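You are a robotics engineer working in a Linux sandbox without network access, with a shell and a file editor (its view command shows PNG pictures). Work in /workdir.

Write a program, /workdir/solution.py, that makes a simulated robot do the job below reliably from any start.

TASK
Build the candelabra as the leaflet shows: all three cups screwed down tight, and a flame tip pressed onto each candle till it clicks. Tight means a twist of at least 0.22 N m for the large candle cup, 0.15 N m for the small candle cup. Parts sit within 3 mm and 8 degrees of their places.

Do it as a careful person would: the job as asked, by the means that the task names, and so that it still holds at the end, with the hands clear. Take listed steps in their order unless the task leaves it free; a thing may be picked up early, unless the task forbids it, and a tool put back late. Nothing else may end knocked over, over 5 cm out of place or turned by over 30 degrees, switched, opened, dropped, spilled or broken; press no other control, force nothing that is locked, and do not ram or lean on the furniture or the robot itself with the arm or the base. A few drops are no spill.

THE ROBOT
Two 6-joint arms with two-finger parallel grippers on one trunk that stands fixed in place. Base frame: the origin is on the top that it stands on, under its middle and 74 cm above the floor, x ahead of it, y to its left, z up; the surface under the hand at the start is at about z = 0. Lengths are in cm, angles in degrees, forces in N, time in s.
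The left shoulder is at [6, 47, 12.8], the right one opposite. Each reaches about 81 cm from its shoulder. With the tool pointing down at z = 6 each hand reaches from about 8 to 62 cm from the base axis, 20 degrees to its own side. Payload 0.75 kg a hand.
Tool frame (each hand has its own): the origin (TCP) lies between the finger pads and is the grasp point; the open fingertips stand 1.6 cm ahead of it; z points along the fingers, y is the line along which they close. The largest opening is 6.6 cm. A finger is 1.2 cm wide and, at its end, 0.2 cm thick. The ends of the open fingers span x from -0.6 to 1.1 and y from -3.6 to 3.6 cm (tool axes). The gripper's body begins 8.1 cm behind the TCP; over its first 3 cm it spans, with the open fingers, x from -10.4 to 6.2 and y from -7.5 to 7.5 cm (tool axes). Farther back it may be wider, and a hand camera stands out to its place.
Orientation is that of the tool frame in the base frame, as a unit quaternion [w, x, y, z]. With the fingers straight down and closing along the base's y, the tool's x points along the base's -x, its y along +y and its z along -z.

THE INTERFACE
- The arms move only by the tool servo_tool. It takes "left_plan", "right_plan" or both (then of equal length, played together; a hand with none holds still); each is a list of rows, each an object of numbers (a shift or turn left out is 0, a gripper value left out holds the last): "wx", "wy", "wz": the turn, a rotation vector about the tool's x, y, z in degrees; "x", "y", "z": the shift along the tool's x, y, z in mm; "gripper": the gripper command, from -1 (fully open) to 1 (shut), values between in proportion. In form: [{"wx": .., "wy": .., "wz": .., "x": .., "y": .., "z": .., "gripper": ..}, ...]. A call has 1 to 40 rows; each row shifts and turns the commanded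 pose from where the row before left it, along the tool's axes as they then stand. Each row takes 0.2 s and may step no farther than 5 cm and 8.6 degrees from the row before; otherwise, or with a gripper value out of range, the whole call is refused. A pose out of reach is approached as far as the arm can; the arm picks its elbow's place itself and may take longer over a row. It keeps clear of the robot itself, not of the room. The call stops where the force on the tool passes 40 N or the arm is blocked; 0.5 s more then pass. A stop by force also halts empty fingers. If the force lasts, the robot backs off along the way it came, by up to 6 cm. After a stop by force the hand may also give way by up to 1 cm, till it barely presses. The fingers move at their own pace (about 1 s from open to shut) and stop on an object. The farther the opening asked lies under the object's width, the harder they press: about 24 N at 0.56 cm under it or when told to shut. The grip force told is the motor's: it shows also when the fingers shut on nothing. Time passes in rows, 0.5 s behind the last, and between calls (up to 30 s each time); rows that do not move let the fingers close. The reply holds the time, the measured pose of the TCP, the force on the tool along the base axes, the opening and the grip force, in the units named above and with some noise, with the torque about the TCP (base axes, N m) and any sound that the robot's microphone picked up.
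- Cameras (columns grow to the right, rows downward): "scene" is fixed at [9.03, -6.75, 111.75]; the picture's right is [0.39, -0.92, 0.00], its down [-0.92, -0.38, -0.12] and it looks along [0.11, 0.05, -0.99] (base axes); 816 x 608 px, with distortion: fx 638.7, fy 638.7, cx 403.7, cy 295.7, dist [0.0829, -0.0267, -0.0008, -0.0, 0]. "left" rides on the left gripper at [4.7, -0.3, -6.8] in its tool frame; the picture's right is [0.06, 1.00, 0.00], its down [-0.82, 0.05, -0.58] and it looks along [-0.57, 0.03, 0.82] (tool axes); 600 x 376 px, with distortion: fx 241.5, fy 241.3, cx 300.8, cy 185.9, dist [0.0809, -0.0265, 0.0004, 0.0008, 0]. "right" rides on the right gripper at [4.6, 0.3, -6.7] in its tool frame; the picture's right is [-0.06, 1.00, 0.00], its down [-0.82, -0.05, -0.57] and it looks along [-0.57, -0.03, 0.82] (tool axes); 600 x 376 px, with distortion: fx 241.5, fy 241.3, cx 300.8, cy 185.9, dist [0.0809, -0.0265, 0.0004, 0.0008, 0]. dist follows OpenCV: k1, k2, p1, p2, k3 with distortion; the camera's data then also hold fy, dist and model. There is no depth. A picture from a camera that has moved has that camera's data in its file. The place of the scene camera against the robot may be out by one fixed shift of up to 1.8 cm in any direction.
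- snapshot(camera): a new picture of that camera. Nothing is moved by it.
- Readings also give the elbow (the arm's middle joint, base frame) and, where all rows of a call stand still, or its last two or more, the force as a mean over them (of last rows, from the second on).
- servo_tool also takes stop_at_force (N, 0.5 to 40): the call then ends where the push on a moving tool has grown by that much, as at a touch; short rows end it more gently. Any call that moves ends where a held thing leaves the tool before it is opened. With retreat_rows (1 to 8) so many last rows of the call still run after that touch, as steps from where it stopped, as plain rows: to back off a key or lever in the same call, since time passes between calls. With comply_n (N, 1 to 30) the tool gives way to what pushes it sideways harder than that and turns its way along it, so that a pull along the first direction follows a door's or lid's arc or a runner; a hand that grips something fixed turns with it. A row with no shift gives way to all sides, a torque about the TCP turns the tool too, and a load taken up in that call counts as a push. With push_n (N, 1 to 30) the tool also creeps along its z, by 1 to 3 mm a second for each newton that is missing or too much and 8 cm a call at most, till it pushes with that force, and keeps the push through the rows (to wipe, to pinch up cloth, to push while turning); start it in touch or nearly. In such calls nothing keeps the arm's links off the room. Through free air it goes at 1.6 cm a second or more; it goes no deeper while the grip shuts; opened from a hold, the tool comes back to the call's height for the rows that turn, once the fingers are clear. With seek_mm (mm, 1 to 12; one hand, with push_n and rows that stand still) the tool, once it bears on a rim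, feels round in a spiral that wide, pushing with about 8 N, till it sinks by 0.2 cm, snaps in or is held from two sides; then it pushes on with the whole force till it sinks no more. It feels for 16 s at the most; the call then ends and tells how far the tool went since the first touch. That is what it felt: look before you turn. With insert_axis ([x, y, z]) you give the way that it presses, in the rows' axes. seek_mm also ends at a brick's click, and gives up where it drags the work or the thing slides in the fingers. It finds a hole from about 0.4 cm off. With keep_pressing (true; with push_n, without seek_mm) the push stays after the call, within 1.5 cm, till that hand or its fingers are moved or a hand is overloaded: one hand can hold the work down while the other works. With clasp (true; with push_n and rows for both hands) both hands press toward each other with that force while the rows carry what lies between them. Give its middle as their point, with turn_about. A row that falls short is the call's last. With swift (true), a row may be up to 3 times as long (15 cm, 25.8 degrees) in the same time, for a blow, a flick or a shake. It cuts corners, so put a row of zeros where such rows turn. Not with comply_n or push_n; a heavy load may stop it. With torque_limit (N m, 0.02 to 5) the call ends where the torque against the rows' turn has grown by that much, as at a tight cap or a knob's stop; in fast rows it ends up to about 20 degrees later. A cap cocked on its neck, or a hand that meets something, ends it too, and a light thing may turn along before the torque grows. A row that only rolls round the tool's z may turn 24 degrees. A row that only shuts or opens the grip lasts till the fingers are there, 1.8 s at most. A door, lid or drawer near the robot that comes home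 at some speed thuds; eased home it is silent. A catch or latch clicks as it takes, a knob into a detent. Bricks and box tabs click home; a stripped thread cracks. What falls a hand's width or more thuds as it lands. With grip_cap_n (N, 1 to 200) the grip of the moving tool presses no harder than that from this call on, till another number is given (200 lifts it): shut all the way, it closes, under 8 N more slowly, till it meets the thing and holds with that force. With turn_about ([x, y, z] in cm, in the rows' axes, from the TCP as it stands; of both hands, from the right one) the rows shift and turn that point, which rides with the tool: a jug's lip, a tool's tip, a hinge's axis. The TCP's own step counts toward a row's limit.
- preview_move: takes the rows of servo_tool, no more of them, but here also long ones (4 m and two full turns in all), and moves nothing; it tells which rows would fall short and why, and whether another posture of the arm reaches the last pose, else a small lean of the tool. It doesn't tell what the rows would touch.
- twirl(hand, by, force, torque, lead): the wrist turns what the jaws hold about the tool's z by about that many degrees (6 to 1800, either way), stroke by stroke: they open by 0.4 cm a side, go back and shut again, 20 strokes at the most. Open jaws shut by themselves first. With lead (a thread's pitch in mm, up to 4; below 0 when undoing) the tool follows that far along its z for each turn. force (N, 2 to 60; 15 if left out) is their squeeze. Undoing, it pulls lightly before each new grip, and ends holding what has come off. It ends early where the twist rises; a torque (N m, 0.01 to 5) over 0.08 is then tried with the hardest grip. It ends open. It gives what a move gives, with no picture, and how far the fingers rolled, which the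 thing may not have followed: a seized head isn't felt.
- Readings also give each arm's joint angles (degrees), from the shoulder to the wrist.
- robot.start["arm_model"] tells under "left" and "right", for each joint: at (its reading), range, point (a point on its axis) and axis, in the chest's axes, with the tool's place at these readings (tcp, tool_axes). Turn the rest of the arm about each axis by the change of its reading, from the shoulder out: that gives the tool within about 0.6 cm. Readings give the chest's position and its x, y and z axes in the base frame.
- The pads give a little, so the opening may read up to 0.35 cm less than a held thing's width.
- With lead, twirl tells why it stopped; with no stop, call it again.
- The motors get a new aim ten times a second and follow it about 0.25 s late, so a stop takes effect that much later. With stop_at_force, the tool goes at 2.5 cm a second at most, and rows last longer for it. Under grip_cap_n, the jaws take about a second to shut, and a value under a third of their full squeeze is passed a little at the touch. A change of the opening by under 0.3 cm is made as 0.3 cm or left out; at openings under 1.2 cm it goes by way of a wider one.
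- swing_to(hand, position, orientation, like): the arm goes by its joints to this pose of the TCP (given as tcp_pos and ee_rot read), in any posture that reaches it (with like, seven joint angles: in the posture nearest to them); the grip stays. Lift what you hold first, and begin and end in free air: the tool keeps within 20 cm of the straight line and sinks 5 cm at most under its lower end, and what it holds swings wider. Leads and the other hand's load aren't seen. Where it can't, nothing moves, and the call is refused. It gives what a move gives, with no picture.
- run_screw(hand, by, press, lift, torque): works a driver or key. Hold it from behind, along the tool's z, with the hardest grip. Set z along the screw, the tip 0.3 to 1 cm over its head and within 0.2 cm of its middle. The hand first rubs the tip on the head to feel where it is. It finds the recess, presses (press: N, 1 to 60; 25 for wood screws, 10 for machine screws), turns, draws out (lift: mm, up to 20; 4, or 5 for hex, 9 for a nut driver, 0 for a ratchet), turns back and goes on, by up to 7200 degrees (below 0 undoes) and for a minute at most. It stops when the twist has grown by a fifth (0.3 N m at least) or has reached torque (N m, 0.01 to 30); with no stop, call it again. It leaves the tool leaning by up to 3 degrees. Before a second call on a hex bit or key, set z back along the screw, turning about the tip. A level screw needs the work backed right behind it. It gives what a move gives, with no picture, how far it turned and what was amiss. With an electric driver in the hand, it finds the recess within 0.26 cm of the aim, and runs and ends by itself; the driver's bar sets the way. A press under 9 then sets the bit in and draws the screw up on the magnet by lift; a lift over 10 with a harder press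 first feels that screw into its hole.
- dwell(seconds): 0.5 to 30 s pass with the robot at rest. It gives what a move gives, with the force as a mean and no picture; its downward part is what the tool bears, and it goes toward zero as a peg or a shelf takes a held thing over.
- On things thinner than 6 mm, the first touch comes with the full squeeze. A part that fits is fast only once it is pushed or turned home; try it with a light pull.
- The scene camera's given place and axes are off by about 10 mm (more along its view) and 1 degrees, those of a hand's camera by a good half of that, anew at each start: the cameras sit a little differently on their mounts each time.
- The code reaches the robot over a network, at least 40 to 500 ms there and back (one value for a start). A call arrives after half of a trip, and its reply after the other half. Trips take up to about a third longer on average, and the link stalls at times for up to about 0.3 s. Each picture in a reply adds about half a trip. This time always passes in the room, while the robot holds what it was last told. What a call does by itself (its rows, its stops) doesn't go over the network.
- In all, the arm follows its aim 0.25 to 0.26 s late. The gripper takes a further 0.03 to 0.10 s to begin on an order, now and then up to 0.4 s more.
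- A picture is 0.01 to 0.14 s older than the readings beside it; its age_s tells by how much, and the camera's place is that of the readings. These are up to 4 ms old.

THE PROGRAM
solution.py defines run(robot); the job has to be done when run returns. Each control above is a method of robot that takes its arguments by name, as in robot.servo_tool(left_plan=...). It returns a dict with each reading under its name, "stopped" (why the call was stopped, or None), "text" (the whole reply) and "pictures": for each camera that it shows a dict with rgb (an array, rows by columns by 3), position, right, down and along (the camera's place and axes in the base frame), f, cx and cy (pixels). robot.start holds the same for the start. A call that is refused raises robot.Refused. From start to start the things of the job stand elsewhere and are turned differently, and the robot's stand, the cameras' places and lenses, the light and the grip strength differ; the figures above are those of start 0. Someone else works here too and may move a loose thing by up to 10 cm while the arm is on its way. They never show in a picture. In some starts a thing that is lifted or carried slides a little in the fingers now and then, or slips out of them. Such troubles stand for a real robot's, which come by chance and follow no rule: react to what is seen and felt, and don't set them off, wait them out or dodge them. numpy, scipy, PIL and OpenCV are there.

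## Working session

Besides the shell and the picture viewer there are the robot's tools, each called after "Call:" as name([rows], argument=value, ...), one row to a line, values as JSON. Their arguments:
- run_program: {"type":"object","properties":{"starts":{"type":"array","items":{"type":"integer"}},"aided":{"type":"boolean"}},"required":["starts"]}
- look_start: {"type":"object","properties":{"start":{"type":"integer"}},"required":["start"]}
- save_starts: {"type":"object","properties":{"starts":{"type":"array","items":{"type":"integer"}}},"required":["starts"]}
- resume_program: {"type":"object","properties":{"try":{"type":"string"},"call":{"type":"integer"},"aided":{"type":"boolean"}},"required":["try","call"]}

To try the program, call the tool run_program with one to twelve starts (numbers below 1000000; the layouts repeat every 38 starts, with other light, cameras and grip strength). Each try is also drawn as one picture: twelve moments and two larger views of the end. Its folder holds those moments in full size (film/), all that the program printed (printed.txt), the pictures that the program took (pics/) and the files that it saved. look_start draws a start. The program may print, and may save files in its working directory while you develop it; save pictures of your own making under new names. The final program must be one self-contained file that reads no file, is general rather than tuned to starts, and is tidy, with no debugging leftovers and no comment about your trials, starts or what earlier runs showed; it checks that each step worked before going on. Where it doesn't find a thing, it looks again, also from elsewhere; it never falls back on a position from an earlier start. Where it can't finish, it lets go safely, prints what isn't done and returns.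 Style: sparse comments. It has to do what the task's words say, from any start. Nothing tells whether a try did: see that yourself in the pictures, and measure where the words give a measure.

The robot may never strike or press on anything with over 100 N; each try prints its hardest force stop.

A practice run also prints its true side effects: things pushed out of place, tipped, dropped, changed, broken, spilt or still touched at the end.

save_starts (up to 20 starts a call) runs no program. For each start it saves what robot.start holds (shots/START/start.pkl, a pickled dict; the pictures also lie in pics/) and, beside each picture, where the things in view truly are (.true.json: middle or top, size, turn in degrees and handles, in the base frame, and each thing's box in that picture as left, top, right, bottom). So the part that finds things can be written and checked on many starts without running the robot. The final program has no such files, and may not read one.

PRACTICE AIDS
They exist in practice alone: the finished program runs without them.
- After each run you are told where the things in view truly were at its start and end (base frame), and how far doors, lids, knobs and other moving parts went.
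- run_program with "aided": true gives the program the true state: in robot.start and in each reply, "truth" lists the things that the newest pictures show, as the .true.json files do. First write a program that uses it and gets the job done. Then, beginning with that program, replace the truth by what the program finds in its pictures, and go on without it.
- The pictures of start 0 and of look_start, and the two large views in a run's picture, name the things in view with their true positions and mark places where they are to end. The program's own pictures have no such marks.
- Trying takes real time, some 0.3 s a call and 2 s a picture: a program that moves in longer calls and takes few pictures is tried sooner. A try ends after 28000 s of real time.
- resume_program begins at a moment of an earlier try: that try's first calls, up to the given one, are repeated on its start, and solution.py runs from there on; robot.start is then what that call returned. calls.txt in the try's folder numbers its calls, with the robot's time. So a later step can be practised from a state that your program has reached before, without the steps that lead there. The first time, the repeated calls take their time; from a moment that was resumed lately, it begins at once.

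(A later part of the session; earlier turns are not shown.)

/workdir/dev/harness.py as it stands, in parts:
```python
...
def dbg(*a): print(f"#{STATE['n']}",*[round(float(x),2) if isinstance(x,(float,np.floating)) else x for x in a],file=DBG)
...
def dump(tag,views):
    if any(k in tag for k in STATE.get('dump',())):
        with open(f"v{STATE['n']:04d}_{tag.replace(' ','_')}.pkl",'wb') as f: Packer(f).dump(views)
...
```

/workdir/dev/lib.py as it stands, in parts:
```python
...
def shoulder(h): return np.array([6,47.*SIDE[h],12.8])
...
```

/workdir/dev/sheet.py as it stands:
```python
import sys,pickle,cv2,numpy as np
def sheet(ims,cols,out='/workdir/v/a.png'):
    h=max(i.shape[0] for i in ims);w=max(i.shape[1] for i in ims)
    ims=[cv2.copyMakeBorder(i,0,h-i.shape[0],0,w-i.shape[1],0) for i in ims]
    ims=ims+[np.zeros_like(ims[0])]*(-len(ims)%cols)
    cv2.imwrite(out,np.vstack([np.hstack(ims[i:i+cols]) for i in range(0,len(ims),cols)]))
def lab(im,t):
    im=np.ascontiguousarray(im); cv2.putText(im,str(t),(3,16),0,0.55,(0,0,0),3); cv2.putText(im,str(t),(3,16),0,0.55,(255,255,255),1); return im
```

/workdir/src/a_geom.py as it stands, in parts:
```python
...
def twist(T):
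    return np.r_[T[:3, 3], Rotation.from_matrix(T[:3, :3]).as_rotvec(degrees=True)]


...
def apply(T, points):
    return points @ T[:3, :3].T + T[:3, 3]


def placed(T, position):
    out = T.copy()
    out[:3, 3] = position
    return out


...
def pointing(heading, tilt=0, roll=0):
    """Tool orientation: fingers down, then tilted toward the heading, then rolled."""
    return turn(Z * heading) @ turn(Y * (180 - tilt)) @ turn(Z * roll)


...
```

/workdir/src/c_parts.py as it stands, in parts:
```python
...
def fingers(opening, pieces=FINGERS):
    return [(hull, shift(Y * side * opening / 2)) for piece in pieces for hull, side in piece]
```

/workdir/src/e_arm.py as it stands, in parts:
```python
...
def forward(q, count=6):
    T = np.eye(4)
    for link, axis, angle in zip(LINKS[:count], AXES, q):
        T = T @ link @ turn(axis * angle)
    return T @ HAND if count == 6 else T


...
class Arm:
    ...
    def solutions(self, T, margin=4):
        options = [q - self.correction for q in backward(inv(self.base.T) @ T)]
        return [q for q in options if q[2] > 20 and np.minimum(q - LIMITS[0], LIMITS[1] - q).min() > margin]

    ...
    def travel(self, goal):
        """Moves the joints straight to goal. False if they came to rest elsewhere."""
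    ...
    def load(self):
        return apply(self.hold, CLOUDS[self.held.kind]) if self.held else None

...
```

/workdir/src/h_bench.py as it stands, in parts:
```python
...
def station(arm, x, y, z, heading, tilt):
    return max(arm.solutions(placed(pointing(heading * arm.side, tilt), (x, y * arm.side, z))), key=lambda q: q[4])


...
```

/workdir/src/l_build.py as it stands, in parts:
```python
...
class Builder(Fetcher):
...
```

Call:
run_program(starts=[42,43,48,56,58,61,65,70,72,74], aided=true)

```text
start 42: the program ran to its end; ended at 1846 s after 1137 calls; force stops 0; side effects: none; picture: runs/042_start42/film.png
truly, at the start (base frame, cm): candelabra foot middle [16.3, -2.3, 9.9], turned -22.0 degrees; vase column middle [48.1, 1.2, 2.4], turned -134.0 degrees; column bead middle [32.2, -4.3, 1.0], turned -144.0 degrees; arm hub middle [34.6, 3.3, 1.4], turned -12.0 degrees; upper column middle [4.2, -21.0, 2.8], turned 3.0 degrees; large drip pan middle [35.3, -20.8, 2.6], turned -92.0 degrees; candle arm middle [63.4, 30.3, 0.7], turned -151.0 degrees; small drip pan middle [35.0, -29.3, 2.6], turned -92.0 degrees; candle arm middle [12.3, 15.2, 0.7], turned -4.0 degrees; small drip pan middle [35.6, -12.4, 2.6], turned -92.0 degrees; battery candle middle [49.5, -24.4, 3.4], turned 163.0 degrees; battery candle middle [17.8, -20.4, 3.4], turned 10.0 degrees; large candle cup middle [48.2, 9.4, 1.7], turned -90.0 degrees; small candle cup middle [44.0, -38.4, 1.7], turned 112.0 degrees; flame tip middle [28.5, 30.8, 3.7], turned -80.0 degrees; flame tip middle [29.7, 23.9, 3.7], turned -80.0 degrees
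truly, at the end (base frame, cm): candelabra foot middle [20.1, -11.0, 9.9], turned -25.0 degrees; vase column middle [20.1, -11.1, 5.4], turned 15.0 degrees; column bead middle [20.2, -11.0, 8.8], turned 175.0 degrees; arm hub middle [20.1, -11.0, 11.2], turned 20.0 degrees; upper column middle [20.0, -11.0, 15.4], turned 93.0 degrees; large drip pan middle [20.0, -11.1, 18.7], turned -49.0 degrees; candle arm middle [15.3, -12.7, 13.5], turned -160.0 degrees; small drip pan middle [27.7, -8.2, 15.8], turned 54.0 degrees; candle arm middle [24.9, -9.3, 13.5], turned 20.0 degrees; small drip pan middle [12.5, -13.7, 15.8], turned -131.0 degrees; battery candle middle [49.5, -24.4, 3.4], turned 163.0 degrees; battery candle middle [17.8, -20.4, 3.4], turned 10.0 degrees; battery candle middle [24.9, -38.8, 3.4], turned 63.0 degrees; large candle cup middle [20.1, -11.0, 20.3], turned 63.0 degrees; small candle cup middle [16.8, -39.3, 1.7], turned 70.0 degrees; small candle cup middle [27.8, -8.3, 17.4], turned -52.0 degrees
Trouble: the fingers do not get round the arm.
Trouble: the fingers do not get round the small cup.
Trouble: the fingers do not get round the small cup.
Trouble: the fingers do not get round the small cup.
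Trouble: the fingers do not get round the small cup.
Trouble: the fingers do not get round the small cup.
Trouble: the fingers do not get round the small cup.
Giving up: it went wrong too often. Not fitted: small cup, candle, candle, candle, flame, flame, flame.

start 43: the program ran to its end; ended at 2656 s after 1612 calls; force stops 1, the hardest at 40 N; side effects: none; picture: runs/042_start43/film.png
truly, at the start (base frame, cm): candelabra foot middle [42.9, -9.4, 9.9], turned 63.0 degrees; vase column middle [26.6, 30.5, 2.4], turned -127.0 degrees; column bead middle [33.2, -23.4, 1.0], turned 71.0 degrees; arm hub middle [13.1, -17.0, 1.4], turned -178.0 degrees; upper column middle [13.2, -34.7, 2.8], turned 34.0 degrees; large drip pan middle [32.2, -40.8, 2.6], turned -85.0 degrees; candle arm middle [22.4, 7.4, 0.7], turned 14.0 degrees; small drip pan middle [32.9, -49.3, 2.6], turned -85.0 degrees; candle arm middle [42.6, 32.8, 0.7], turned 174.0 degrees; small drip pan middle [31.5, -32.3, 2.6], turned -85.0 degrees; battery candle middle [45.7, -46.6, 3.4], turned 109.0 degrees; battery candle middle [24.5, -36.4, 3.4], turned -21.0 degrees; battery candle middle [30.6, -11.5, 3.4], turned 36.0 degrees; large candle cup middle [11.8, 9.1, 1.7], turned 137.0 degrees; small candle cup middle [17.0, -9.2, 1.7], turned 67.0 degrees; small candle cup middle [46.2, -39.3, 1.7], turned -2.0 degrees
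truly, at the end (base frame, cm): candelabra foot middle [20.1, -8.1, 9.9], turned 70.0 degrees; vase column middle [20.1, -8.1, 5.4], turned 22.0 degrees; arm hub middle [20.1, -8.1, 11.2], turned -161.0 degrees; upper column middle [20.0, -8.1, 15.4], turned -162.0 degrees; large drip pan middle [20.1, -8.1, 18.7], turned -159.0 degrees; candle arm middle [15.3, -9.8, 13.5], turned -161.0 degrees; small drip pan middle [27.6, -5.5, 15.8], turned -35.0 degrees; candle arm middle [24.9, -6.5, 13.5], turned 19.0 degrees; small drip pan middle [12.4, -10.8, 15.8], turned 81.0 degrees; battery candle middle [27.7, -5.4, 20.7], turned 41.0 degrees; battery candle middle [12.3, -10.8, 20.7], turned -107.0 degrees; battery candle middle [20.1, -8.1, 23.6], turned 134.0 degrees; large candle cup middle [20.1, -8.1, 20.3], turned 120.0 degrees; small candle cup middle [12.4, -10.8, 17.4], turned -124.0 degrees; small candle cup middle [27.7, -5.5, 17.4], turned -146.0 degrees; flame tip middle [27.8, -5.4, 25.0], turned 9.0 degrees
Trouble: the arm met something on its way.
Trouble: the arm sits 0.3 cm too high.
Trouble: the candle sits 0.5 cm too high.
The candelabra is built.

start 48: the program ran to its end; ended at 508 s after 321 calls; force stops 0; side effects: none; picture: runs/042_start48/film.png
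truly, at the start (base frame, cm): candelabra foot middle [34.4, -5.1, 9.9], turned -179.0 degrees; vase column middle [31.1, 7.7, 2.4], turned -1.0 degrees; column bead middle [16.7, -31.1, 1.0], turned 113.0 degrees; arm hub middle [10.6, 22.3, 1.4], turned 166.0 degrees; upper column middle [13.0, 2.9, 2.8], turned -71.0 degrees; large drip pan middle [30.1, -26.0, 2.6], turned -90.0 degrees; candle arm middle [44.3, 38.8, 1.5], turned 63.0 degrees; small drip pan middle [30.1, -34.5, 2.6], turned -90.0 degrees; candle arm middle [42.2, 13.5, 0.7], turned -101.0 degrees; small drip pan middle [30.1, -17.5, 2.6], turned -90.0 degrees; battery candle middle [42.2, -16.0, 3.4], turned -168.0 degrees; battery candle middle [22.3, -26.5, 3.4], turned -90.0 degrees; battery candle middle [18.9, -5.6, 3.4], turned -32.0 degrees; large candle cup middle [8.6, -5.0, 1.7], turned 38.0 degrees; small candle cup middle [10.0, -30.4, 1.7], turned 75.0 degrees; flame tip middle [29.1, 31.5, 3.7], turned -90.0 degrees
truly, at the end (base frame, cm): candelabra foot middle [20.6, -8.9, 9.9], turned 177.0 degrees; vase column middle [20.6, -8.9, 5.4], turned 44.0 degrees; column bead middle [16.7, -31.1, 1.0], turned 113.0 degrees; arm hub middle [10.6, 22.3, 1.4], turned 166.0 degrees; upper column middle [13.0, 2.9, 2.8], turned -71.0 degrees; large drip pan middle [30.1, -26.0, 2.6], turned -90.0 degrees; candle arm middle [44.3, 38.8, 1.5], turned 63.0 degrees; small drip pan middle [30.1, -34.5, 2.6], turned -90.0 degrees; candle arm middle [42.2, 13.5, 0.7], turned -101.0 degrees; small drip pan middle [30.1, -17.5, 2.6], turned -90.0 degrees; battery candle middle [42.2, -16.0, 3.4], turned -168.0 degrees; battery candle middle [22.3, -26.5, 3.4], turned -90.0 degrees; battery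 candle middle [21.9, 4.2, 3.4], turned -47.0 degrees; large candle cup middle [8.6, -5.0, 1.7], turned 38.0 degrees; small candle cup middle [46.2, -25.7, 1.7], turned -14.0 degrees; small candle cup middle [10.0, -30.4, 1.7], turned 75.0 degrees
Trouble: the fingers do not get round the bead.
Trouble: the fingers do not get round the bead.
Trouble: the fingers do not get round the bead.
Trouble: the fingers do not get round the bead.
Trouble: the fingers do not get round the bead.
Trouble: the fingers do not get round the bead.
Giving up: it went wrong too often. Not fitted: bead, hub, upper column, large pan, large cup, arm, arm, small pan, small pan, small cup, small cup, candle, candle, candle, flame, flame, flame.

start 56: the program ran to its end; ended at 1200 s after 745 calls; force stops 0; side effects: none; picture: runs/042_start56/film.png
truly, at the start (base frame, cm): candelabra foot middle [28.2, -1.6, 9.9], turned 121.0 degrees; vase column middle [46.0, 10.9, 2.4], turned 178.0 degrees; column bead middle [10.2, -11.8, 1.0], turned -161.0 degrees; arm hub middle [23.5, 30.1, 1.4], turned 133.0 degrees; upper column middle [52.5, -32.0, 2.8], turned 100.0 degrees; large drip pan middle [35.1, -26.0, 2.6], turned -90.0 degrees; candle arm middle [10.2, 28.3, 0.7], turned -51.0 degrees; small drip pan middle [35.1, -34.5, 2.6], turned -90.0 degrees; candle arm middle [35.8, 15.7, 2.7], turned 150.0 degrees; small drip pan middle [35.1, -17.5, 2.6], turned -90.0 degrees; battery candle middle [39.0, -44.3, 3.4], turned -51.0 degrees; battery candle middle [49.5, -38.3, 3.4], turned -158.0 degrees; battery candle middle [14.3, -27.3, 3.4], turned 142.0 degrees; large candle cup middle [17.1, 12.6, 1.7], turned -109.0 degrees; small candle cup middle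 [18.1, -19.3, 1.7], turned -80.0 degrees; small candle cup middle [21.5, -45.1, 1.7], turned 165.0 degrees
truly, at the end (base frame, cm): candelabra foot middle [24.3, -10.1, 9.9], turned 109.0 degrees; vase column middle [24.4, -10.0, 5.4], turned -108.0 degrees; column bead middle [24.3, -10.0, 8.8], turned -118.0 degrees; arm hub middle [24.3, -10.0, 11.2], turned 9.0 degrees; upper column middle [24.3, -10.0, 15.4], turned -130.0 degrees; large drip pan middle [24.3, -10.1, 18.7], turned 43.0 degrees; candle arm middle [19.3, -10.8, 13.5], turned -171.0 degrees; small drip pan middle [35.0, -34.7, 2.6], turned -90.0 degrees; candle arm middle [35.8, 15.7, 2.7], turned 150.0 degrees; small drip pan middle [34.9, -17.7, 2.6], turned -90.0 degrees; battery candle middle [39.0, -44.3, 3.4], turned -51.0 degrees; battery candle middle [49.5, -38.3, 3.4], turned -158.0 degrees; battery candle middle [14.3, -27.3, 3.4], turned 142.0 degrees; large candle cup middle [24.3, -10.1, 20.3], turned 25.0 degrees; small candle cup middle [18.1, -19.3, 1.7], turned -80.0 degrees; small candle cup middle [21.5, -45.1, 1.7], turned 165.0 degrees
Trouble: the arm sits 0.2 cm too high.
Trouble: neither hand can take the arm to its place.
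Trouble: neither hand can take the arm to its place.
Trouble: neither hand can take the arm to its place.
Trouble: neither hand can take the arm to its place.
Trouble: neither hand can take the arm to its place.
Trouble: neither hand can take the arm to its place.
Giving up: it went wrong too often. Not fitted: arm, small pan, small pan, small cup, small cup, candle, candle, candle, flame, flame, flame.

start 58: the program ran to its end; ended at 2472 s after 1474 calls; force stops 0; side effects: none; picture: runs/042_start58/film.png
truly, at the start (base frame, cm): candelabra foot middle [15.3, -12.9, 9.9], turned -43.0 degrees; vase column middle [29.3, 5.3, 2.4], turned 30.0 degrees; column bead middle [48.1, -27.0, 1.0], turned 26.0 degrees; arm hub middle [34.7, -4.9, 1.4], turned -97.0 degrees; upper column middle [24.6, -53.0, 2.8], turned -58.0 degrees; large drip pan middle [35.1, -36.0, 2.6], turned -90.0 degrees; candle arm middle [20.0, 3.1, 0.7], turned 84.0 degrees; small drip pan middle [35.1, -44.5, 2.6], turned -90.0 degrees; candle arm middle [16.5, 29.7, 0.7], turned -81.0 degrees; small drip pan middle [35.1, -27.5, 2.6], turned -90.0 degrees; battery candle middle [41.6, -6.3, 3.4], turned -25.0 degrees; battery candle middle [42.1, -17.1, 3.4], turned 104.0 degrees; battery candle middle [19.6, -47.3, 3.4], turned -164.0 degrees; large candle cup middle [11.6, 12.2, 1.7], turned -137.0 degrees; small candle cup middle [13.3, -30.8, 1.7], turned -11.0 degrees; small candle cup middle [20.5, -32.6, 1.7], turned -9.0 degrees
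truly, at the end (base frame, cm): candelabra foot middle [20.9, -10.1, 9.9], turned -45.0 degrees; vase column middle [21.0, -10.1, 5.4], turned 89.0 degrees; column bead middle [20.9, -10.1, 8.8], turned 54.0 degrees; arm hub middle [20.9, -10.1, 11.2], turned -159.0 degrees; upper column middle [21.0, -10.1, 15.4], turned -103.0 degrees; large drip pan middle [20.9, -10.1, 18.7], turned 135.0 degrees; candle arm middle [25.7, -8.2, 13.5], turned 21.0 degrees; small drip pan middle [28.4, -7.1, 15.8], turned 159.0 degrees; candle arm middle [16.2, -11.9, 13.5], turned -159.0 degrees; small drip pan middle [13.3, -13.0, 15.8], turned -86.0 degrees; battery candle middle [13.3, -13.1, 20.7], turned -66.0 degrees; battery candle middle [28.5, -7.1, 20.7], turned -176.0 degrees; battery candle middle [21.0, -10.2, 23.6], turned 122.0 degrees; large candle cup middle [20.9, -10.1, 20.3], turned -42.0 degrees; small candle cup middle [13.4, -13.0, 17.4], turned -31.0 degrees; small candle cup middle [28.5, -7.1, 17.4], turned 102.0 degrees
The candelabra is built.

start 61: the program ran to its end; ended at 1529 s after 914 calls; force stops 0; side effects: none; picture: runs/042_start61/film.png
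truly, at the start (base frame, cm): candelabra foot middle [19.9, -11.6, 9.9], turned 9.0 degrees; vase column middle [30.9, -9.1, 2.4], turned -23.0 degrees; column bead middle [23.7, -23.9, 1.0], turned 22.0 degrees; arm hub middle [15.4, 10.0, 1.4], turned -136.0 degrees; upper column middle [6.9, -12.0, 2.8], turned 123.0 degrees; large drip pan middle [34.0, -35.4, 2.6], turned -99.0 degrees; small drip pan middle [32.6, -43.8, 2.6], turned -99.0 degrees; candle arm middle [42.6, 4.0, 1.5], turned 113.0 degrees; small drip pan middle [35.4, -27.0, 2.6], turned -99.0 degrees; battery candle middle [42.8, -4.4, 3.4], turned 77.0 degrees; battery candle middle [16.4, -25.2, 3.4], turned -125.0 degrees; battery candle middle [56.2, -44.4, 3.4], turned -48.0 degrees; large candle cup middle [56.4, 13.7, 1.7], turned -148.0 degrees; small candle cup middle [40.0, -12.3, 1.7], turned 138.0 degrees; small candle cup middle [51.4, -42.8, 1.7], turned 156.0 degrees; flame tip middle [27.2, 24.5, 3.7], turned -95.0 degrees
truly, at the end (base frame, cm): candelabra foot middle [19.8, -11.7, 9.9], turned 6.0 degrees; vase column middle [19.8, -11.6, 5.4], turned -16.0 degrees; column bead middle [19.8, -11.6, 8.8], turned -113.0 degrees; arm hub middle [19.7, -11.6, 11.2], turned -169.0 degrees; upper column middle [19.8, -11.6, 15.4], turned 120.0 degrees; large drip pan middle [19.8, -11.7, 18.7], turned 108.0 degrees; candle arm middle [70.1, 12.9, 0.7], turned 7.0 degrees; small drip pan middle [32.4, -43.9, 2.6], turned -99.0 degrees; candle arm middle [24.7, -10.6, 13.5], turned 11.0 degrees; small drip pan middle [35.0, -27.1, 2.6], turned -99.0 degrees; battery candle middle [42.8, -4.4, 3.4], turned 77.0 degrees; battery candle middle [16.4, -25.2, 3.4], turned -125.0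 degrees; battery candle middle [56.2, -44.4, 3.4], turned -48.0 degrees; large candle cup middle [19.8, -11.7, 20.3], turned 45.0 degrees; small candle cup middle [40.0, -12.3, 1.7], turned 138.0 degrees; small candle cup middle [51.4, -42.8, 1.7], turned 156.0 degrees
Trouble: the hub is not where it was.
Trouble: the arm met something on its way.
Trouble: the arm is not where it was.
Trouble: neither hand can take the arm to its place.
Trouble: neither hand can take the arm to its place.
Trouble: neither hand can take the arm to its place.
Trouble: neither hand can take the arm to its place.
Trouble: neither hand can take the arm to its place.
Trouble: neither hand can take the arm to its place.
Giving up: it went wrong too often. Not fitted: arm, small pan, small pan, small cup, small cup, candle, candle, candle, flame, flame, flame.

start 65: the program ran to its end; ended at 2467 s after 1492 calls; force stops 0; side effects: none; picture: runs/042_start65/film.png
truly, at the start (base frame, cm): candelabra foot middle [32.2, 2.9, 9.9], turned -180.0 degrees; vase column middle [42.8, -5.6, 2.4], turned -126.0 degrees; column bead middle [26.0, -10.3, 1.0], turned -140.0 degrees; arm hub middle [43.8, 3.8, 1.4], turned -88.0 degrees; upper column middle [36.6, -9.8, 2.8], turned -129.0 degrees; large drip pan middle [34.5, -26.0, 2.6], turned -94.0 degrees; candle arm middle [38.1, 20.7, 3.1], turned 155.0 degrees; small drip pan middle [34.0, -34.4, 2.6], turned -94.0 degrees; candle arm middle [12.9, -0.5, 0.7], turned 101.0 degrees; small drip pan middle [35.1, -17.5, 2.6], turned -94.0 degrees; battery candle middle [22.1, -45.1, 3.4], turned -40.0 degrees; battery candle middle [12.2, -30.7, 3.4], turned -13.0 degrees; battery candle middle [48.3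, -29.1, 3.4], turned 99.0 degrees; large candle cup middle [19.4, 31.4, 1.7], turned -49.0 degrees; small candle cup middle [20.6, -21.6, 1.7], turned -122.0 degrees; small candle cup middle [47.7, -21.4, 1.7], turned 149.0 degrees
truly, at the end (base frame, cm): candelabra foot middle [22.5, 9.6, 9.9], turned -170.0 degrees; vase column middle [22.5, 9.6, 5.4], turned -117.0 degrees; arm hub middle [22.5, 9.6, 11.2], turned -20.0 degrees; upper column middle [22.5, 9.7, 15.4], turned -128.0 degrees; large drip pan middle [22.5, 9.7, 18.7], turned 55.0 degrees; candle arm middle [27.3, 7.8, 13.5], turned -20.0 degrees; small drip pan middle [15.0, 12.3, 15.8], turned -114.0 degrees; candle arm middle [17.7, 11.3, 13.5], turned 160.0 degrees; small drip pan middle [30.2, 6.8, 15.8], turned 96.0 degrees; battery candle middle [30.2, 6.8, 20.7], turned -136.0 degrees; battery candle middle [14.8, 12.4, 20.7], turned -107.0 degrees; battery candle middle [22.5, 9.6, 23.6], turned 42.0 degrees; large candle cup middle [22.5, 9.6, 20.3], turned 0.0 degrees; small candle cup middle [30.1, 6.8, 17.4], turned -64.0 degrees; small candle cup middle [14.9, 12.3, 17.4], turned 140.0 degrees; flame tip middle [30.2, 6.8, 25.0], turned -133.0 degrees
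The candelabra is built.

start 70: the program ran to its end; ended at 2200 s after 1532 calls; force stops 0; side effects: none; picture: runs/042_start70/film.png
truly, at the start (base frame, cm): candelabra foot middle [13.2, -16.8, 9.9], turned -105.0 degrees; vase column middle [19.2, -4.3, 2.4], turned 43.0 degrees; column bead middle [15.6, 2.7, 1.0], turned -36.0 degrees; arm hub middle [-0.7, 24.1, 1.4], turned 73.0 degrees; upper column middle [34.9, -51.0, 2.8], turned -69.0 degrees; large drip pan middle [30.1, -31.0, 2.6], turned -90.0 degrees; candle arm middle [13.7, 30.4, 0.7], turned -25.0 degrees; small drip pan middle [30.1, -39.5, 2.6], turned -90.0 degrees; candle arm middle [39.2, 17.7, 3.1], turned 153.0 degrees; small drip pan middle [30.1, -22.5, 2.6], turned -90.0 degrees; battery candle middle [18.7, -32.4, 3.4], turned -7.0 degrees; battery candle middle [32.3, 0.4, 3.4], turned 151.0 degrees; battery candle middle [43.7, -22.5, 3.4], turned -53.0 degrees; large candle cup middle [16.3, 11.1, 1.7], turned -40.0 degrees; small candle cup middle [47.8, -35.4, 1.7], turned 114.0 degrees; small candle cup middle [29.9, -11.0, 1.7], turned 150.0 degrees
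truly, at the end (base frame, cm): candelabra foot middle [18.9, -9.2, 9.9], turned -107.0 degrees; vase column middle [18.9, -9.1, 5.4], turned -119.0 degrees; arm hub middle [18.9, -9.1, 11.2], turned -159.0 degrees; upper column middle [18.9, -9.2, 15.4], turned 143.0 degrees; large drip pan middle [18.9, -9.2, 18.7], turned 34.0 degrees; candle arm middle [14.1, -11.0, 13.5], turned -159.0 degrees; small drip pan middle [26.4, -6.3, 15.8], turned -61.0 degrees; candle arm middle [23.6, -7.3, 13.5], turned 21.0 degrees; small drip pan middle [11.2, -12.0, 15.8], turned -117.0 degrees; battery candle middle [26.5, -6.3, 20.7], turned -166.0 degrees; battery candle middle [18.9, -9.1, 23.6], turned -151.0 degrees; battery candle middle [11.2, -12.1, 20.7], turned 14.0 degrees; large candle cup middle [18.9, -9.2, 20.3], turned 110.0 degrees; small candle cup middle [26.4, -6.3, 17.4], turned -30.0 degrees; small candle cup middle [11.3, -12.1, 17.4], turned 52.0 degrees; flame tip middle [31.5, 27.0, 3.7], turned -90.0 degrees
Trouble: neither hand can take the flame to its place.
Trouble: neither hand can take the flame to its place.
Trouble: neither hand can take the flame to its place.
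Trouble: neither hand can take the flame to its place.
Trouble: neither hand can take the flame to its place.
Trouble: neither hand can take the flame to its place.
Giving up: it went wrong too often. Not fitted: flame.

start 72: the program ran to its end; ended at 2184 s after 1522 calls; force stops 0; side effects: none; picture: runs/042_start72/film.png
truly, at the start (base frame, cm): candelabra foot middle [36.3, -9.1, 9.9], turned -81.0 degrees; vase column middle [5.8, 11.2, 2.4], turned -174.0 degrees; column bead middle [23.4, -30.4, 1.0], turned -34.0 degrees; arm hub middle [16.0, 4.0, 1.4], turned -62.0 degrees; upper column middle [26.5, -0.1, 2.8], turned -92.0 degrees; large drip pan middle [34.5, -31.6, 2.6], turned -82.0 degrees; candle arm middle [19.2, 17.1, 0.7], turned -115.0 degrees; small drip pan middle [35.7, -40.1, 2.6], turned -82.0 degrees; candle arm middle [37.6, 31.9, 3.1], turned -7.0 degrees; small drip pan middle [33.3, -23.2, 2.6], turned -82.0 degrees; battery candle middle [48.7, -20.3, 3.4], turned 171.0 degrees; battery candle middle [25.8, -53.5, 3.4], turned -128.0 degrees; battery candle middle [17.5, -28.1, 3.4], turned 20.0 degrees; large candle cup middle [25.2, 28.7, 1.7], turned -116.0 degrees; small candle cup middle [18.1, -19.4, 1.7], turned -83.0 degrees; small candle cup middle [6.1, -19.9, 1.7], turned -86.0 degrees
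truly, at the end (base frame, cm): candelabra foot middle [22.7, -10.5, 9.9], turned -64.0 degrees; vase column middle [22.7, -10.5, 5.4], turned -54.0 degrees; column bead middle [22.7, -10.5, 8.8], turned 16.0 degrees; arm hub middle [22.6, -10.5, 11.2], turned 35.0 degrees; upper column middle [22.6, -10.5, 15.4], turned -83.0 degrees; large drip pan middle [22.6, -10.5, 18.7], turned 99.0 degrees; candle arm middle [18.5, -13.4, 13.5], turned -145.0 degrees; small drip pan middle [29.2, -5.9, 15.8], turned -59.0 degrees; candle arm middle [26.8, -7.6, 13.5], turned 35.0 degrees; small drip pan middle [16.0, -15.2, 15.8], turned -149.0 degrees; battery candle middle [16.0, -15.2, 20.7], turned -113.0 degrees; battery candle middle [29.3, -5.8, 20.7], turned -171.0 degrees; battery candle middle [22.7, -10.5, 23.6], turned 4.0 degrees; large candle cup middle [22.7, -10.5, 20.3], turned 3.0 degrees; small candle cup middle [16.0, -15.2, 17.4], turned -104.0 degrees; small candle cup middle [29.3, -5.9, 17.4], turned -80.0 degrees
Trouble: the vase is not where it was.
Trouble: the hand met something.
Trouble: the large pan is not where it was.
Trouble: the right arm finds no free way.
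Trouble: the right arm finds no free way.
Trouble: the right arm finds no free way.
Trouble: the right arm finds no free way.
Trouble: the right arm finds no free way.
Trouble: the right arm finds no free way.
Giving up: it went wrong too often. Not fitted: flame, flame.

start 74: the program ran to its end; ended at 1525 s after 1038 calls; force stops 0; side effects: none; picture: runs/042_start74/film.png
truly, at the start (base frame, cm): candelabra foot middle [16.6, 4.3, 9.9], turned 69.0 degrees; vase column middle [21.1, 25.5, 2.4], turned -7.0 degrees; column bead middle [12.3, -11.3, 1.0], turned 55.0 degrees; arm hub middle [41.5, -6.0, 1.4], turned -63.0 degrees; upper column middle [29.8, -27.7, 2.8], turned -32.0 degrees; large drip pan middle [40.5, -37.9, 2.6], turned -79.0 degrees; candle arm middle [27.9, 28.2, 0.7], turned 136.0 degrees; small drip pan middle [42.2, -46.2, 2.6], turned -79.0 degrees; candle arm middle [41.0, 31.4, 0.7], turned -13.0 degrees; small drip pan middle [38.8, -29.6, 2.6], turned -79.0 degrees; battery candle middle [31.2, -14.0, 3.4], turned -74.0 degrees; battery candle middle [20.7, -21.3, 3.4], turned -41.0 degrees; large candle cup middle [50.7, 17.3, 1.7], turned 105.0 degrees; small candle cup middle [17.1, -56.9, 1.7], turned -81.0 degrees; small candle cup middle [17.9, -36.0, 1.7], turned 126.0 degrees; flame tip middle [35.6, 22.6, 3.7], turned -91.0 degrees
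truly, at the end (base frame, cm): candelabra foot middle [22.0, 10.0, 9.9], turned 84.0 degrees; vase column middle [22.1, 10.0, 5.4], turned 155.0 degrees; column bead middle [22.0, 10.0, 8.8], turned -81.0 degrees; arm hub middle [22.0, 10.0, 11.2], turned -12.0 degrees; upper column middle [22.0, 10.0, 15.4], turned -176.0 degrees; large drip pan middle [21.9, 10.0, 18.7], turned -119.0 degrees; candle arm middle [27.0, 9.0, 13.5], turned -12.0 degrees; small drip pan middle [29.9, 8.3, 15.8], turned -105.0 degrees; candle arm middle [17.0, 11.0, 13.5], turned 168.0 degrees; small drip pan middle [14.2, 11.6, 15.9], turned -44.0 degrees; battery candle middle [22.9, -38.3, 3.4], turned -132.0 degrees; battery candle middle [37.2, -19.1, 1.0], turned -120.0 degrees; battery candle middle [20.7, -21.3, 3.4], turned -41.0 degrees; large candle cup middle [22.0, 10.0, 20.3], turned 17.0 degrees; small candle cup middle [17.1, -56.9, 1.7], turned -81.0 degrees; small candle cup middle [17.9, -36.0, 1.7], turned 126.0 degrees
Trouble: the arm met something on its way.
Trouble: the fingers do not get round the small cup.
Trouble: the fingers do not get round the small cup.
Trouble: the fingers do not get round the small cup.
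Trouble: the fingers do not get round the small cup.
Trouble: the fingers do not get round the small cup.
Trouble: the fingers do not get round the small cup.
Giving up: it went wrong too often. Not fitted: small cup, small cup, candle, candle, candle, flame, flame, flame.
```

```bash
cd /workdir; cp -r src src_1130; cat > dev/lg.sh <<'E'
#!/bin/bash
# lg.sh RUN from to [width]
awk -F'[# ]' -v a=$2 -v b=$3 '$2>=a && $2<=b' /workdir/runs/$1/debug.txt | sed -E 's/array//g; s/np.float64//g; s/ +/ /g; s/\[ /[/g; s/ \]/]/g; s/[()]//g; s/servo_tool stopped in //; s/; the commanded pose is now the measured one//' | cut -c1-${4:-220}
E
chmod +x dev/lg.sh; for d in runs/042_*; do r=$(basename $d); echo "== $r $(grep CHECKPOINT $d/debug.txt | tail -1)"; dev/lg.sh $r 0 9999 170 | grep -E "TROUBLE|SURVEY|STOP.*(force|left the)|SOUND.*(thud|crack)|FOUND \[.+\] missing|missing \['" | awk '{k=$2 $3 $4 $5 $6 $7 $8 $9 $10; if (c[k]++<2) print}' | head -14; done
```

```text
== 042_start42 #1004 CHECKPOINT 11 cpu 112.46 t 1600.8 10:55 MB 259
#49 SURVEY missing [] ['foot', [16.48, -2.72, 9.85], 'arm', [12.57, 14.87, 0.78], 'arm', [63.81, 29.9 , 0.75]]
#678 TROUBLE the fingers do not get round the arm | take < fetch < bring < fit < attempt
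#1018 TROUBLE the fingers do not get round the small cup | take < fetch < bring < fit < attempt
#1041 TROUBLE the fingers do not get round the small cup | take < fetch < bring < fit < attempt
== 042_start43 #1547 CHECKPOINT 17 cpu 178.0 t 2541.5 11:22 MB 259
#49 SURVEY missing [] ['foot', [43.03, -9.46, 9.85], 'arm', [22.49, 7.33, 0.73], 'arm', [42.68, 33.02, 0.7]]
#107 STOP row 6 right hand: the force on the tool passed its limit at 40 N the readings are from after the stop
#107 TROUBLE the arm met something on its way | travel < <genexpr> < <genexpr> < go < set_down < prepare < attempt
#132 FOUND ['candle', [27.24, -13.99, 3.36], 0.0] missing []
#679 TROUBLE the arm sits 0.3 cm too high | confirm < fit < attempt
#686 FOUND [] missing ['small cup']
#699 FOUND ['small cup', [11.86, 0.11, 1.7], 0.0] missing []
#1276 TROUBLE the candle sits 0.5 cm too high | confirm < fit < attempt
== 042_start48 #200 CHECKPOINT 1 cpu 59.99 t 289.0 10:30 MB 259
#49 SURVEY missing [] ['foot', [34.43, -5.17, 9.85], 'arm', [44.64, 39.04, 1.56], 'arm', [42.33, 13.39, 0.72]]
#212 TROUBLE the fingers do not get round the bead | take < fetch < bring < fit < attempt
#233 TROUBLE the fingers do not get round the bead | take < fetch < bring < fit < attempt
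== 042_start56 #712 CHECKPOINT 7 cpu 98.4 t 1050.8 10:42 MB 258
#49 SURVEY missing [] ['foot', [28.1 , -1.76, 9.85], 'arm', [9.9 , 28.26, 0.74], 'arm', [35.58, 15.73, 2.65]]
#675 TROUBLE the arm sits 0.2 cm too high | confirm < fit < attempt
#712 TROUBLE neither hand can take the arm to its place | fetch < bring < fit < attempt
#720 TROUBLE neither hand can take the arm to its place | fetch < bring < fit < attempt
== 042_start58 #1406 CHECKPOINT 17 cpu 157.8 t 2339.2 11:20 MB 258
#49 SURVEY missing [] ['foot', [16.02, -12.96, 9.85], 'arm', [17.28, 29.79, 0.7], 'arm', [20.79, 3.19, 0.71]]
== 042_start61 #882 CHECKPOINT 7 cpu 242.23 t 1379.1 10:49 MB 301
#49 SURVEY missing [] ['foot', [20.17, -11.74, 9.85], 'arm', [53.61, 22.53, 0.71], 'arm', [42.91, 4.08, 1.52]]
#246 TROUBLE the hub is not where it was | resight < take < fetch < bring < fit < attempt
#254 FOUND ['hub', [17.39, 3.42, 1.38], 0.0] missing []
#635 STOP row 9 left hand: the held thing left the tool
#635 SOUND heard thud
#635 TROUBLE the arm met something on its way | travel < <genexpr> < <genexpr> < go < plug < bring < fit < attempt
#642 FOUND [] missing ['arm']
#655 FOUND [] missing ['arm', 'candle']
#671 FOUND ['candle', [43.1 , -4.35, 3.36], 0.0] missing ['arm']
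#679 FOUND [] missing ['arm']
#741 TROUBLE the arm is not where it was | resight < set_down < fetch < bring < fit < attempt
#748 FOUND ['arm', [20.08, 0.94, 0.88], 91.3164640187281] missing ['arm']
#775 FOUND ['arm', [70.99, 13.18, 0.74], 93.6565448546634] missing []
#882 TROUBLE neither hand can take the arm to its place | fetch < bring < fit < attempt
== 042_start65 #1425 CHECKPOINT 17 cpu 153.53 t 2347.9 11:21 MB 258
#49 SURVEY missing [] ['foot', [32.91, 3.16, 9.85], 'arm', [13.54, -0.41, 0.69], 'arm', [38.54, 21.2 , 3.06]]
== 042_start70 #1498 CHECKPOINT 17 cpu 179.75 t 2074.8 11:16 MB 259
#49 SURVEY missing [] ['foot', [13.52, -16.82, 9.85], 'arm', [13.77, 30.53, 0.79], 'arm', [39.42, 18.07, 3.07]]
#1498 TROUBLE neither hand can take the flame to its place | fetch < bring < fit < attempt
#1507 TROUBLE neither hand can take the flame to its place | fetch < bring < fit < attempt
== 042_start72 #1518 CHECKPOINT 16 cpu 193.72 t 2138.1 11:15 MB 259
#49 SURVEY missing [] ['foot', [35.96, -9.13, 9.85], 'arm', [18.85, 17.33, 0.7], 'arm', [37.66, 32.11, 3.13]]
#90 TROUBLE the vase is not where it was | resight < take < fetch < bring < fit < attempt
#96 FOUND ['vase', [-0.08, 11.15, 2.4], 0.0] missing []
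#201 STOP row 3 right hand: the held thing left the tool
#201 TROUBLE the hand met something | creep < lift < fetch < bring < fit < attempt
#208 FOUND ['bead', [22.49, -30.33, 1.], 0.0] missing []
#418 TROUBLE the large pan is not where it was | resight < take < fetch < bring < fit < attempt
#426 FOUND ['large pan', [33.98, -31.74, 2.57], 0.0] missing []
#1518 TROUBLE the right arm finds no free way | route < route < <genexpr> < go < rest < take < fetch < bring < fit < attempt
#1518 TROUBLE the right arm finds no free way | route < route < <genexpr> < go < rest < search < attempt
== 042_start74 #905 CHECKPOINT 10 cpu 109.14 t 1292.5 10:49 MB 259
#49 SURVEY missing [] ['foot', [16.82, 4.28, 9.85], 'arm', [28.11, 28.37, 0.73], 'arm', [41.48, 31.51, 0.8]]
#391 STOP row 23 right hand: the held thing left the tool
#391 SOUND heard thud
#391 TROUBLE the arm met something on its way | travel < <genexpr> < <genexpr> < go < thread < bring < fit < attempt
#398 FOUND ['large pan', [27.72, -15.04, 0.54], 0.0] missing []
#919 TROUBLE the fingers do not get round the small cup | take < fetch < bring < fit < attempt
#942 TROUBLE the fingers do not get round the small cup | take < fetch < bring < fit < attempt
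```

```bash
cd /workdir; dev/lg.sh 042_start42 1004 1041 | grep -v review; dev/lg.sh 042_start48 200 233| grep -v review;  dev/lg.sh 042_start74 905 942| grep -v review; dev/lg.sh 042_start42 660 680| grep -v review; grep -h reached runs/042_*/debug.txt | awk '{print $3}' | sort -n | awk '{a[NR]=$1} END{for(i=1;i<=NR;i+=8) printf a[i]" "; print NR}'
```

```text
#1004 CHECKPOINT 11 cpu 112.46 t 1600.8 10:55 MB 259
#1004 PLAN small cup [16.85 -39.86 1.7] right False cost 2.56 tilt 15.0 fall 0.0 [14. 2. 0.] [46. -19. 153. -5. 59. -24.] [84. 27. 92. -9. 50. -133.]
#1009 resight small cup 0.83 [16.87 -39.8 1.7] tilt 0.03 [[16.8, -39.3, 1.7], 70.0, 0]
#1013 resight small cup 0.87 [16.86 -39.79 1.7] tilt 0.01 [[16.8, -39.3, 1.7], 70.0, 0]
#1018 reached 2.21 [-0.06, -0.65, -2.12], [-0.17, -0.38, -0.38]
#1018 TROUBLE the fingers do not get round the small cup | take < fetch < bring < fit < attempt
#1029 gauge f73 b52 sp73 sc72 h60 lc72 uc72 v59 a69 a66 lp67 sp48 foot [0.04 -0.05 0.24 0.13 -0.27 -0.17]
#1029 FOUND [] missing []
#1029 PLAN small cup [16.82 -39.83 1.7] right False cost 2.56 tilt 15.0 fall 0.0 [14. 2. 0.] [46. -19. 153. -5. 59. -23.] [84. 27. 92. -9. 50. -133.]
#1032 resight small cup 0.82 [16.85 -39.83 1.7] tilt 0.04 [[16.8, -39.3, 1.7], 70.0, 0]
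#1036 resight small cup 0.86 [16.88 -39.79 1.7] tilt 0.01 [[16.8, -39.3, 1.7], 70.0, 0]
#1041 reached 2.43 [0.03, -0.63, -2.35], [-0.15, -0.04, -0.4]
#1041 TROUBLE the fingers do not get round the small cup | take < fetch < bring < fit < attempt
#200 CHECKPOINT 1 cpu 59.99 t 289.0 10:30 MB 259
#200 PLAN bead [16.55 -31.18 1.] right True cost 3.18 tilt 45.0 fall 0.0 [20.61 -8.94 7.84] [15. 2. 149. 43. 62. -153.] [50. 24. 93. 40. 86. -126.]
#203 resight bead 0.83 [16.67 -31.24 1.01] tilt 0.01 [[16.7, -31.1, 1.0], 113.0, 0]
#207 resight bead 0.82 [16.68 -31.26 1.01] tilt 0.02 [[16.7, -31.1, 1.0], 113.0, 0]
#212 reached 1.07 [-0.54, 0.52, -0.76], [-0.17, -0.02, -0.07]
#212 TROUBLE the fingers do not get round the bead | take < fetch < bring < fit < attempt
#222 gauge f87 v69 foot [-0.01 0.29 -0.02 -0.29 -0.23 0.]
#222 FOUND [] missing []
#222 PLAN bead [16.54 -31.23 1.] right True cost 3.17 tilt 45.0 fall 0.0 [20.54 -8.93 7.78] [15. 2. 149. 43. 62. -153.] [50. 24. 93. 40. 86. -126.]
#224 resight bead 0.85 [16.69 -31.25 1.01] tilt 0.01 [[16.7, -31.1, 1.0], 113.0, 0]
#228 resight bead 0.82 [16.64 -31.21 1.] tilt 0.03 [[16.7, -31.1, 1.0], 113.0, 0]
#233 reached 1.4 [-0.68, 0.73, -0.97], [-0.04, -0.04, 0.18]
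#233 TROUBLE the fingers do not get round the bead | take < fetch < bring < fit < attempt
#905 CHECKPOINT 10 cpu 109.14 t 1292.5 10:49 MB 259
#905 PLAN small cup [18.1 -36.16 1.7] right False cost 1.15 tilt 0.0 fall 0.0 [16. -4. 0.] [42. -24. 155. 2. 50. 42.] [77. 24. 94. 2. 61. 62.]
#910 resight small cup 0.77 [18.23 -36.12 1.7] tilt 0.06 [[17.9, -36.0, 1.7], 126.0, 0]
#914 resight small cup 0.81 [18.25 -36.11 1.7] tilt 0.04 [[17.9, -36.0, 1.7], 126.0, 0]
#919 reached 1.6 [0.03, 0.02, -1.6], [-0.1 , 0.27, -0.22]
#919 TROUBLE the fingers do not get round the small cup | take < fetch < bring < fit < attempt
#930 FOUND [] missing []
#930 PLAN small cup [18.11 -36.11 1.7] right False cost 1.15 tilt 0.0 fall 0.0 [16. -4. 0.] [42. -24. 154. 2. 49. 42.] [77. 24. 94. 2. 61. 62.]
#933 resight small cup 0.79 [18.24 -36.13 1.7] tilt 0.04 [[17.9, -36.0, 1.7], 126.0, 0]
#937 resight small cup 0.77 [18.24 -36.11 1.7] tilt 0.06 [[17.9, -36.0, 1.7], 126.0, 0]
#942 reached 1.54 [0.08, -0.05, -1.54], [-0.02, -0.02, -0.56]
#942 TROUBLE the fingers do not get round the small cup | take < fetch < bring < fit < attempt
#664 resight arm 0.7 [20.21 5.87 0.55] tilt 89.73 [[19.9, 6.3, 0.7], -120.0, 90]
#664 PLAN arm [20.21 5.87 0.69] right True cost 3.57 tilt 80.0 fall 0.0 [18.43 -11.58 10.15] [80. 47. 57. -4. 83. -69.] [46. -8. 153. 111. 66. -147.]
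#668 resight arm 0.89 [20.05 5.79 0.65] tilt 89.39 [[19.9, 6.3, 0.7], -120.0, 90]
#672 resight arm 0.85 [20.04 5.77 0.66] tilt 89.56 [[19.9, 6.3, 0.7], -120.0, 90]
#678 reached 0.54 [-0.03, 0.03, -0.55], [-0.16, -0.13, -0.]
#678 TROUBLE the fingers do not get round the arm | take < fetch < bring < fit < attempt
-0.61 -0.28 -0.2 -0.17 -0.15 -0.13 -0.12 -0.11 -0.1 -0.08 -0.07 -0.05 -0.05 -0.04 -0.03 -0.02 0.0 0.02 0.03 0.07 0.3 1.49 2.25 180
```

```bash
cd /workdir; cat > solution.py <<'E'
import sys; sys.path.insert(0,'/workdir/dev')
from harness import *
def run(robot):
    b=Builder(robot); arm=b.arms[1]; d=np.random.default_rng(0); out=[]
    arm.travel(station(arm,*REST))
    def pre(q):
        q0=arm.joints; P=[arm.aim]+[arm.shoulder@forward(q0+(q-q0)*t) for t in np.linspace(0,1,12)[1:]]
        rows=[dict(zip(('x','y','z','wx','wy','wz'),map(float,twist(inv(A)@B)*[10,10,10,1,1,1]))) for A,B in zip(P,P[1:])]
        try: t=robot.preview_move(right_plan=rows)['text']
        except robot.Refused as e: t='REF '+str(e)
        out.append((q,t)); return t
    for q in ([46,-19,153,-5,59,-24],[15,2,149,43,62,-153],[42,-24,155,2,50,42],[42,-24,155,2,50,-138],[46,-8,153,111,66,-147]): dbg(q,pre(np.array(q,float)))
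    while len(out)<420:
        r,a=d.uniform(9,26),d.uniform(-30,130); p=np.array([6+r*np.cos(np.radians(a)),-47+r*np.sin(np.radians(a)),d.uniform(1.5,9)])
        T=placed(pointing(d.uniform(0,360),d.choice([0,0,15,25,35,45,55]),d.choice([0,180])),p)
        Q=[q for q in arm.solutions(T) if q[4]>15 and q[2]>135]
        if Q: pre(Q[0])
    pickle.dump(out,open('pre.pkl','wb'))
E
```

```text
(no output)
```

Call:
run_program(starts=[74], aided=true)

```text
start 74: the program ran to its end; ended at 73 s after 421 calls; force stops 0; side effects: none; picture: runs/043_start74/film.png
truly, at the start (base frame, cm): candelabra foot middle [16.6, 4.3, 9.9], turned 69.0 degrees; vase column middle [21.1, 25.5, 2.4], turned -7.0 degrees; column bead middle [12.3, -11.3, 1.0], turned 55.0 degrees; arm hub middle [41.5, -6.0, 1.4], turned -63.0 degrees; upper column middle [29.8, -27.7, 2.8], turned -32.0 degrees; large drip pan middle [40.5, -37.9, 2.6], turned -79.0 degrees; candle arm middle [27.9, 28.2, 0.7], turned 136.0 degrees; small drip pan middle [42.2, -46.2, 2.6], turned -79.0 degrees; candle arm middle [41.0, 31.4, 0.7], turned -13.0 degrees; small drip pan middle [38.8, -29.6, 2.6], turned -79.0 degrees; battery candle middle [31.2, -14.0, 3.4], turned -74.0 degrees; battery candle middle [20.7, -21.3, 3.4], turned -41.0 degrees; large candle cup middle [50.7, 17.3, 1.7], turned 105.0 degrees; small candle cup middle [17.1, -56.9, 1.7], turned -81.0 degrees; small candle cup middle [17.9, -36.0, 1.7], turned 126.0 degrees; flame tip middle [35.6, 22.6, 3.7], turned -91.0 degrees
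truly, at the end (base frame, cm): candelabra foot middle [16.6, 4.3, 9.9], turned 69.0 degrees; vase column middle [21.1, 25.5, 2.4], turned -7.0 degrees; column bead middle [12.3, -11.3, 1.0], turned 55.0 degrees; arm hub middle [41.5, -6.0, 1.4], turned -63.0 degrees; upper column middle [29.8, -27.7, 2.8], turned -32.0 degrees; large drip pan middle [40.5, -37.9, 2.6], turned -79.0 degrees; candle arm middle [27.9, 28.2, 0.7], turned 136.0 degrees; small drip pan middle [42.2, -46.2, 2.6], turned -79.0 degrees; candle arm middle [41.0, 31.4, 0.7], turned -13.0 degrees; small drip pan middle [38.8, -29.6, 2.6], turned -79.0 degrees; battery candle middle [22.9, -38.3, 3.4], turned -132.0 degrees; battery candle middle [31.2, -14.0, 3.4], turned -74.0 degrees; battery candle middle [20.7, -21.3, 3.4], turned -41.0 degrees; large candle cup middle [50.7, 17.3, 1.7], turned 105.0 degrees; small candle cup middle [17.1, -56.9, 1.7], turned -81.0 degrees; small candle cup middle [17.9, -36.0, 1.7], turned 126.0 degrees
```

```bash
cd /workdir/runs; cat 043_start74/debug.txt | cut -c1-600; python3 - <<'E'
import pickle,re,collections
o=pickle.load(open('043_start74/pre.pkl','rb'))
for k,n in collections.Counter(re.sub(r'[-\d.]+','N',t)[:260] for q,t in o).most_common(8): print(n,k)
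E
```

```text
#1 [46, -19, 153, -5, 59, -24] right hand would fall short: row 11 (row 11: the arm would meet the robot's body; short by 2.0 cm and 4.0 degrees; no clear posture reaches the last pose from here)
#1 [15, 2, 149, 43, 62, -153] right hand would fall short: row 11 (row 11: the arm would meet the robot's body; short by 0.8 cm and 3.0 degrees; no clear posture reaches the last pose from here; it does with the tool turned by [-13.0, -2.0, 7.0] degrees about the base axes)
#1 [42, -24, 155, 2, 50, 42] right hand would fall short: row 11 (row 11: the arm would meet the robot's body; short by 2.0 cm and 3.0 degrees; no clear posture reaches the last pose from here; it does with the tool turned by [-30.0, 1.0, 1.0] degrees about the base axes)
#1 [42, -24, 155, 2, 50, -138] right hand would fall short: row 10, 11 (row 10: the arm would meet the robot's body; short by 1.2 cm and 7.0 degrees; no clear posture reaches the last pose from here; it does with the tool turned by [-30.0, 1.0, 1.0] degrees about the base axes)
#1 [46, -8, 153, 111, 66, -147] every row is in reach
197 every row is in reach
57 right hand would fall short: row N, N, N (row N: the arm would meet the robot's body; short by N cm and N degrees; no clear posture reaches the last pose from here)
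56 right hand would fall short: row N, N (row N: the arm would meet the robot's body; short by N cm and N degrees; no clear posture reaches the last pose from here)
47 right hand would fall short: row N (row N: the arm would meet the robot's body; short by N cm and N degrees; no clear posture reaches the last pose from here; it does with the tool turned by [N, N, N] degrees about the base axes)
25 right hand would fall short: row N, N, N, N (row N: the arm would meet the robot's body; short by N cm and N degrees; no clear posture reaches the last pose from here)
13 right hand would fall short: row N, N (row N: the arm would meet the robot's body; short by N cm and N degrees; no clear posture reaches the last pose from here; it does with the tool turned by [N, N, N] degrees about the base axes)
12 right hand would fall short: row N (row N: the arm would meet the robot's body; short by N cm and N degrees; no clear posture reaches the last pose from here)
9 right hand would fall short: row N, N, N, N, N (row N: the arm would meet the robot's body; short by N cm and N degrees; no clear posture reaches the last pose from here)
```

```bash
cd /workdir; cat > /tmp/z.py <<'E'
import sys; sys.path.insert(0,'/workdir/dev')
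from core import *
o=pickle.load(open('/workdir/runs/043_start74/pre.pkl','rb')); o=[(q,t) for q,t in o if not t.startswith('REF')]
y=np.array(['row 11' in t.split('(')[0] or ', 11' in t.split('(')[0] for q,t in o]); print(len(y),y.sum())
T=np.array([forward(q) for q,t in o]); Q=np.array([q for q,t in o])
def best(f):
    i=f.argsort(); s=y[i]; err=np.cumsum(~s)+(s.sum()-np.cumsum(s)); k=err.argmin(); return err[k],f[i][k],f[y].max(),f[~y].min()
res=[]
for top in (-12,-8,-4,0,4,10):
  for t0 in (2,0,-3,-6,-9,-12):
    for t1 in (-6,-10,-14,-20):
      if t1>t0: continue
      P=T[:,None,:3,3]+T[:,None,:3,2]*np.linspace(t0,t1,8)[None,:,None]
      f=np.sqrt(P[...,0]**2+P[...,1]**2+(P[...,2]-top).clip(0)**2).min(1); res.append((*best(f),top,t0,t1))
for r in sorted(res)[:5]: print(np.round(r,1))
for name,f in (('J3',-Q[:,2]),('J2',Q[:,1])): print(name,best(f))
ext=np.vstack([apply(F,h.cloud) for h,F in HOUSING+fingers(6.6)]); P=np.einsum('nij,mj->nmi',T[:,:3,:3],ext)+T[:,None,:3,3]
for top in (-12,-8,-4,0,4,10): print('hull',top,best(np.sqrt(P[...,0]**2+P[...,1]**2+(P[...,2]-top).clip(0)**2).min(1)))
E
python3 /tmp/z.py
```

```text
420 223
[ 28.   18.1  21.2  15.4  -8.   -6.  -14. ]
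[ 28.   18.1  21.4  15.4  -8.   -6.  -10. ]
[ 28.   18.1  21.2  15.4  -8.   -6.  -20. ]
[30.  18.1 22.8 15.5 -8.  -6.  -6. ]
[ 31.   16.7  21.2  14.2  -8.   -3.  -20. ]
J3 (np.int64(79), np.float64(-151.53634678594463), np.float64(-135.49879833317684), np.float64(-170.91316526097734))
J2 (np.int64(125), np.float64(-23.89272138054873), np.float64(12.10020571583957), np.float64(-56.93455703876782))
hull -12 (np.int64(22), np.float64(12.656352911992592), np.float64(13.760208428842732), np.float64(11.487070661934276))
hull -8 (np.int64(25), np.float64(11.653722579775588), np.float64(12.086043751372383), np.float64(8.424775524388794))
hull -4 (np.int64(31), np.float64(10.160491217183843), np.float64(11.576784684237701), np.float64(6.4658479267737565))
hull 0 (np.int64(52), np.float64(10.126871538119056), np.float64(11.435738821907316), np.float64(4.373021471453815))
hull 4 (np.int64(54), np.float64(8.855340388117664), np.float64(11.270984896472916), np.float64(2.874719996390752))
hull 10 (np.int64(55), np.float64(8.62393994861586), np.float64(11.270984896472916), np.float64(0.5764365405546628))
```

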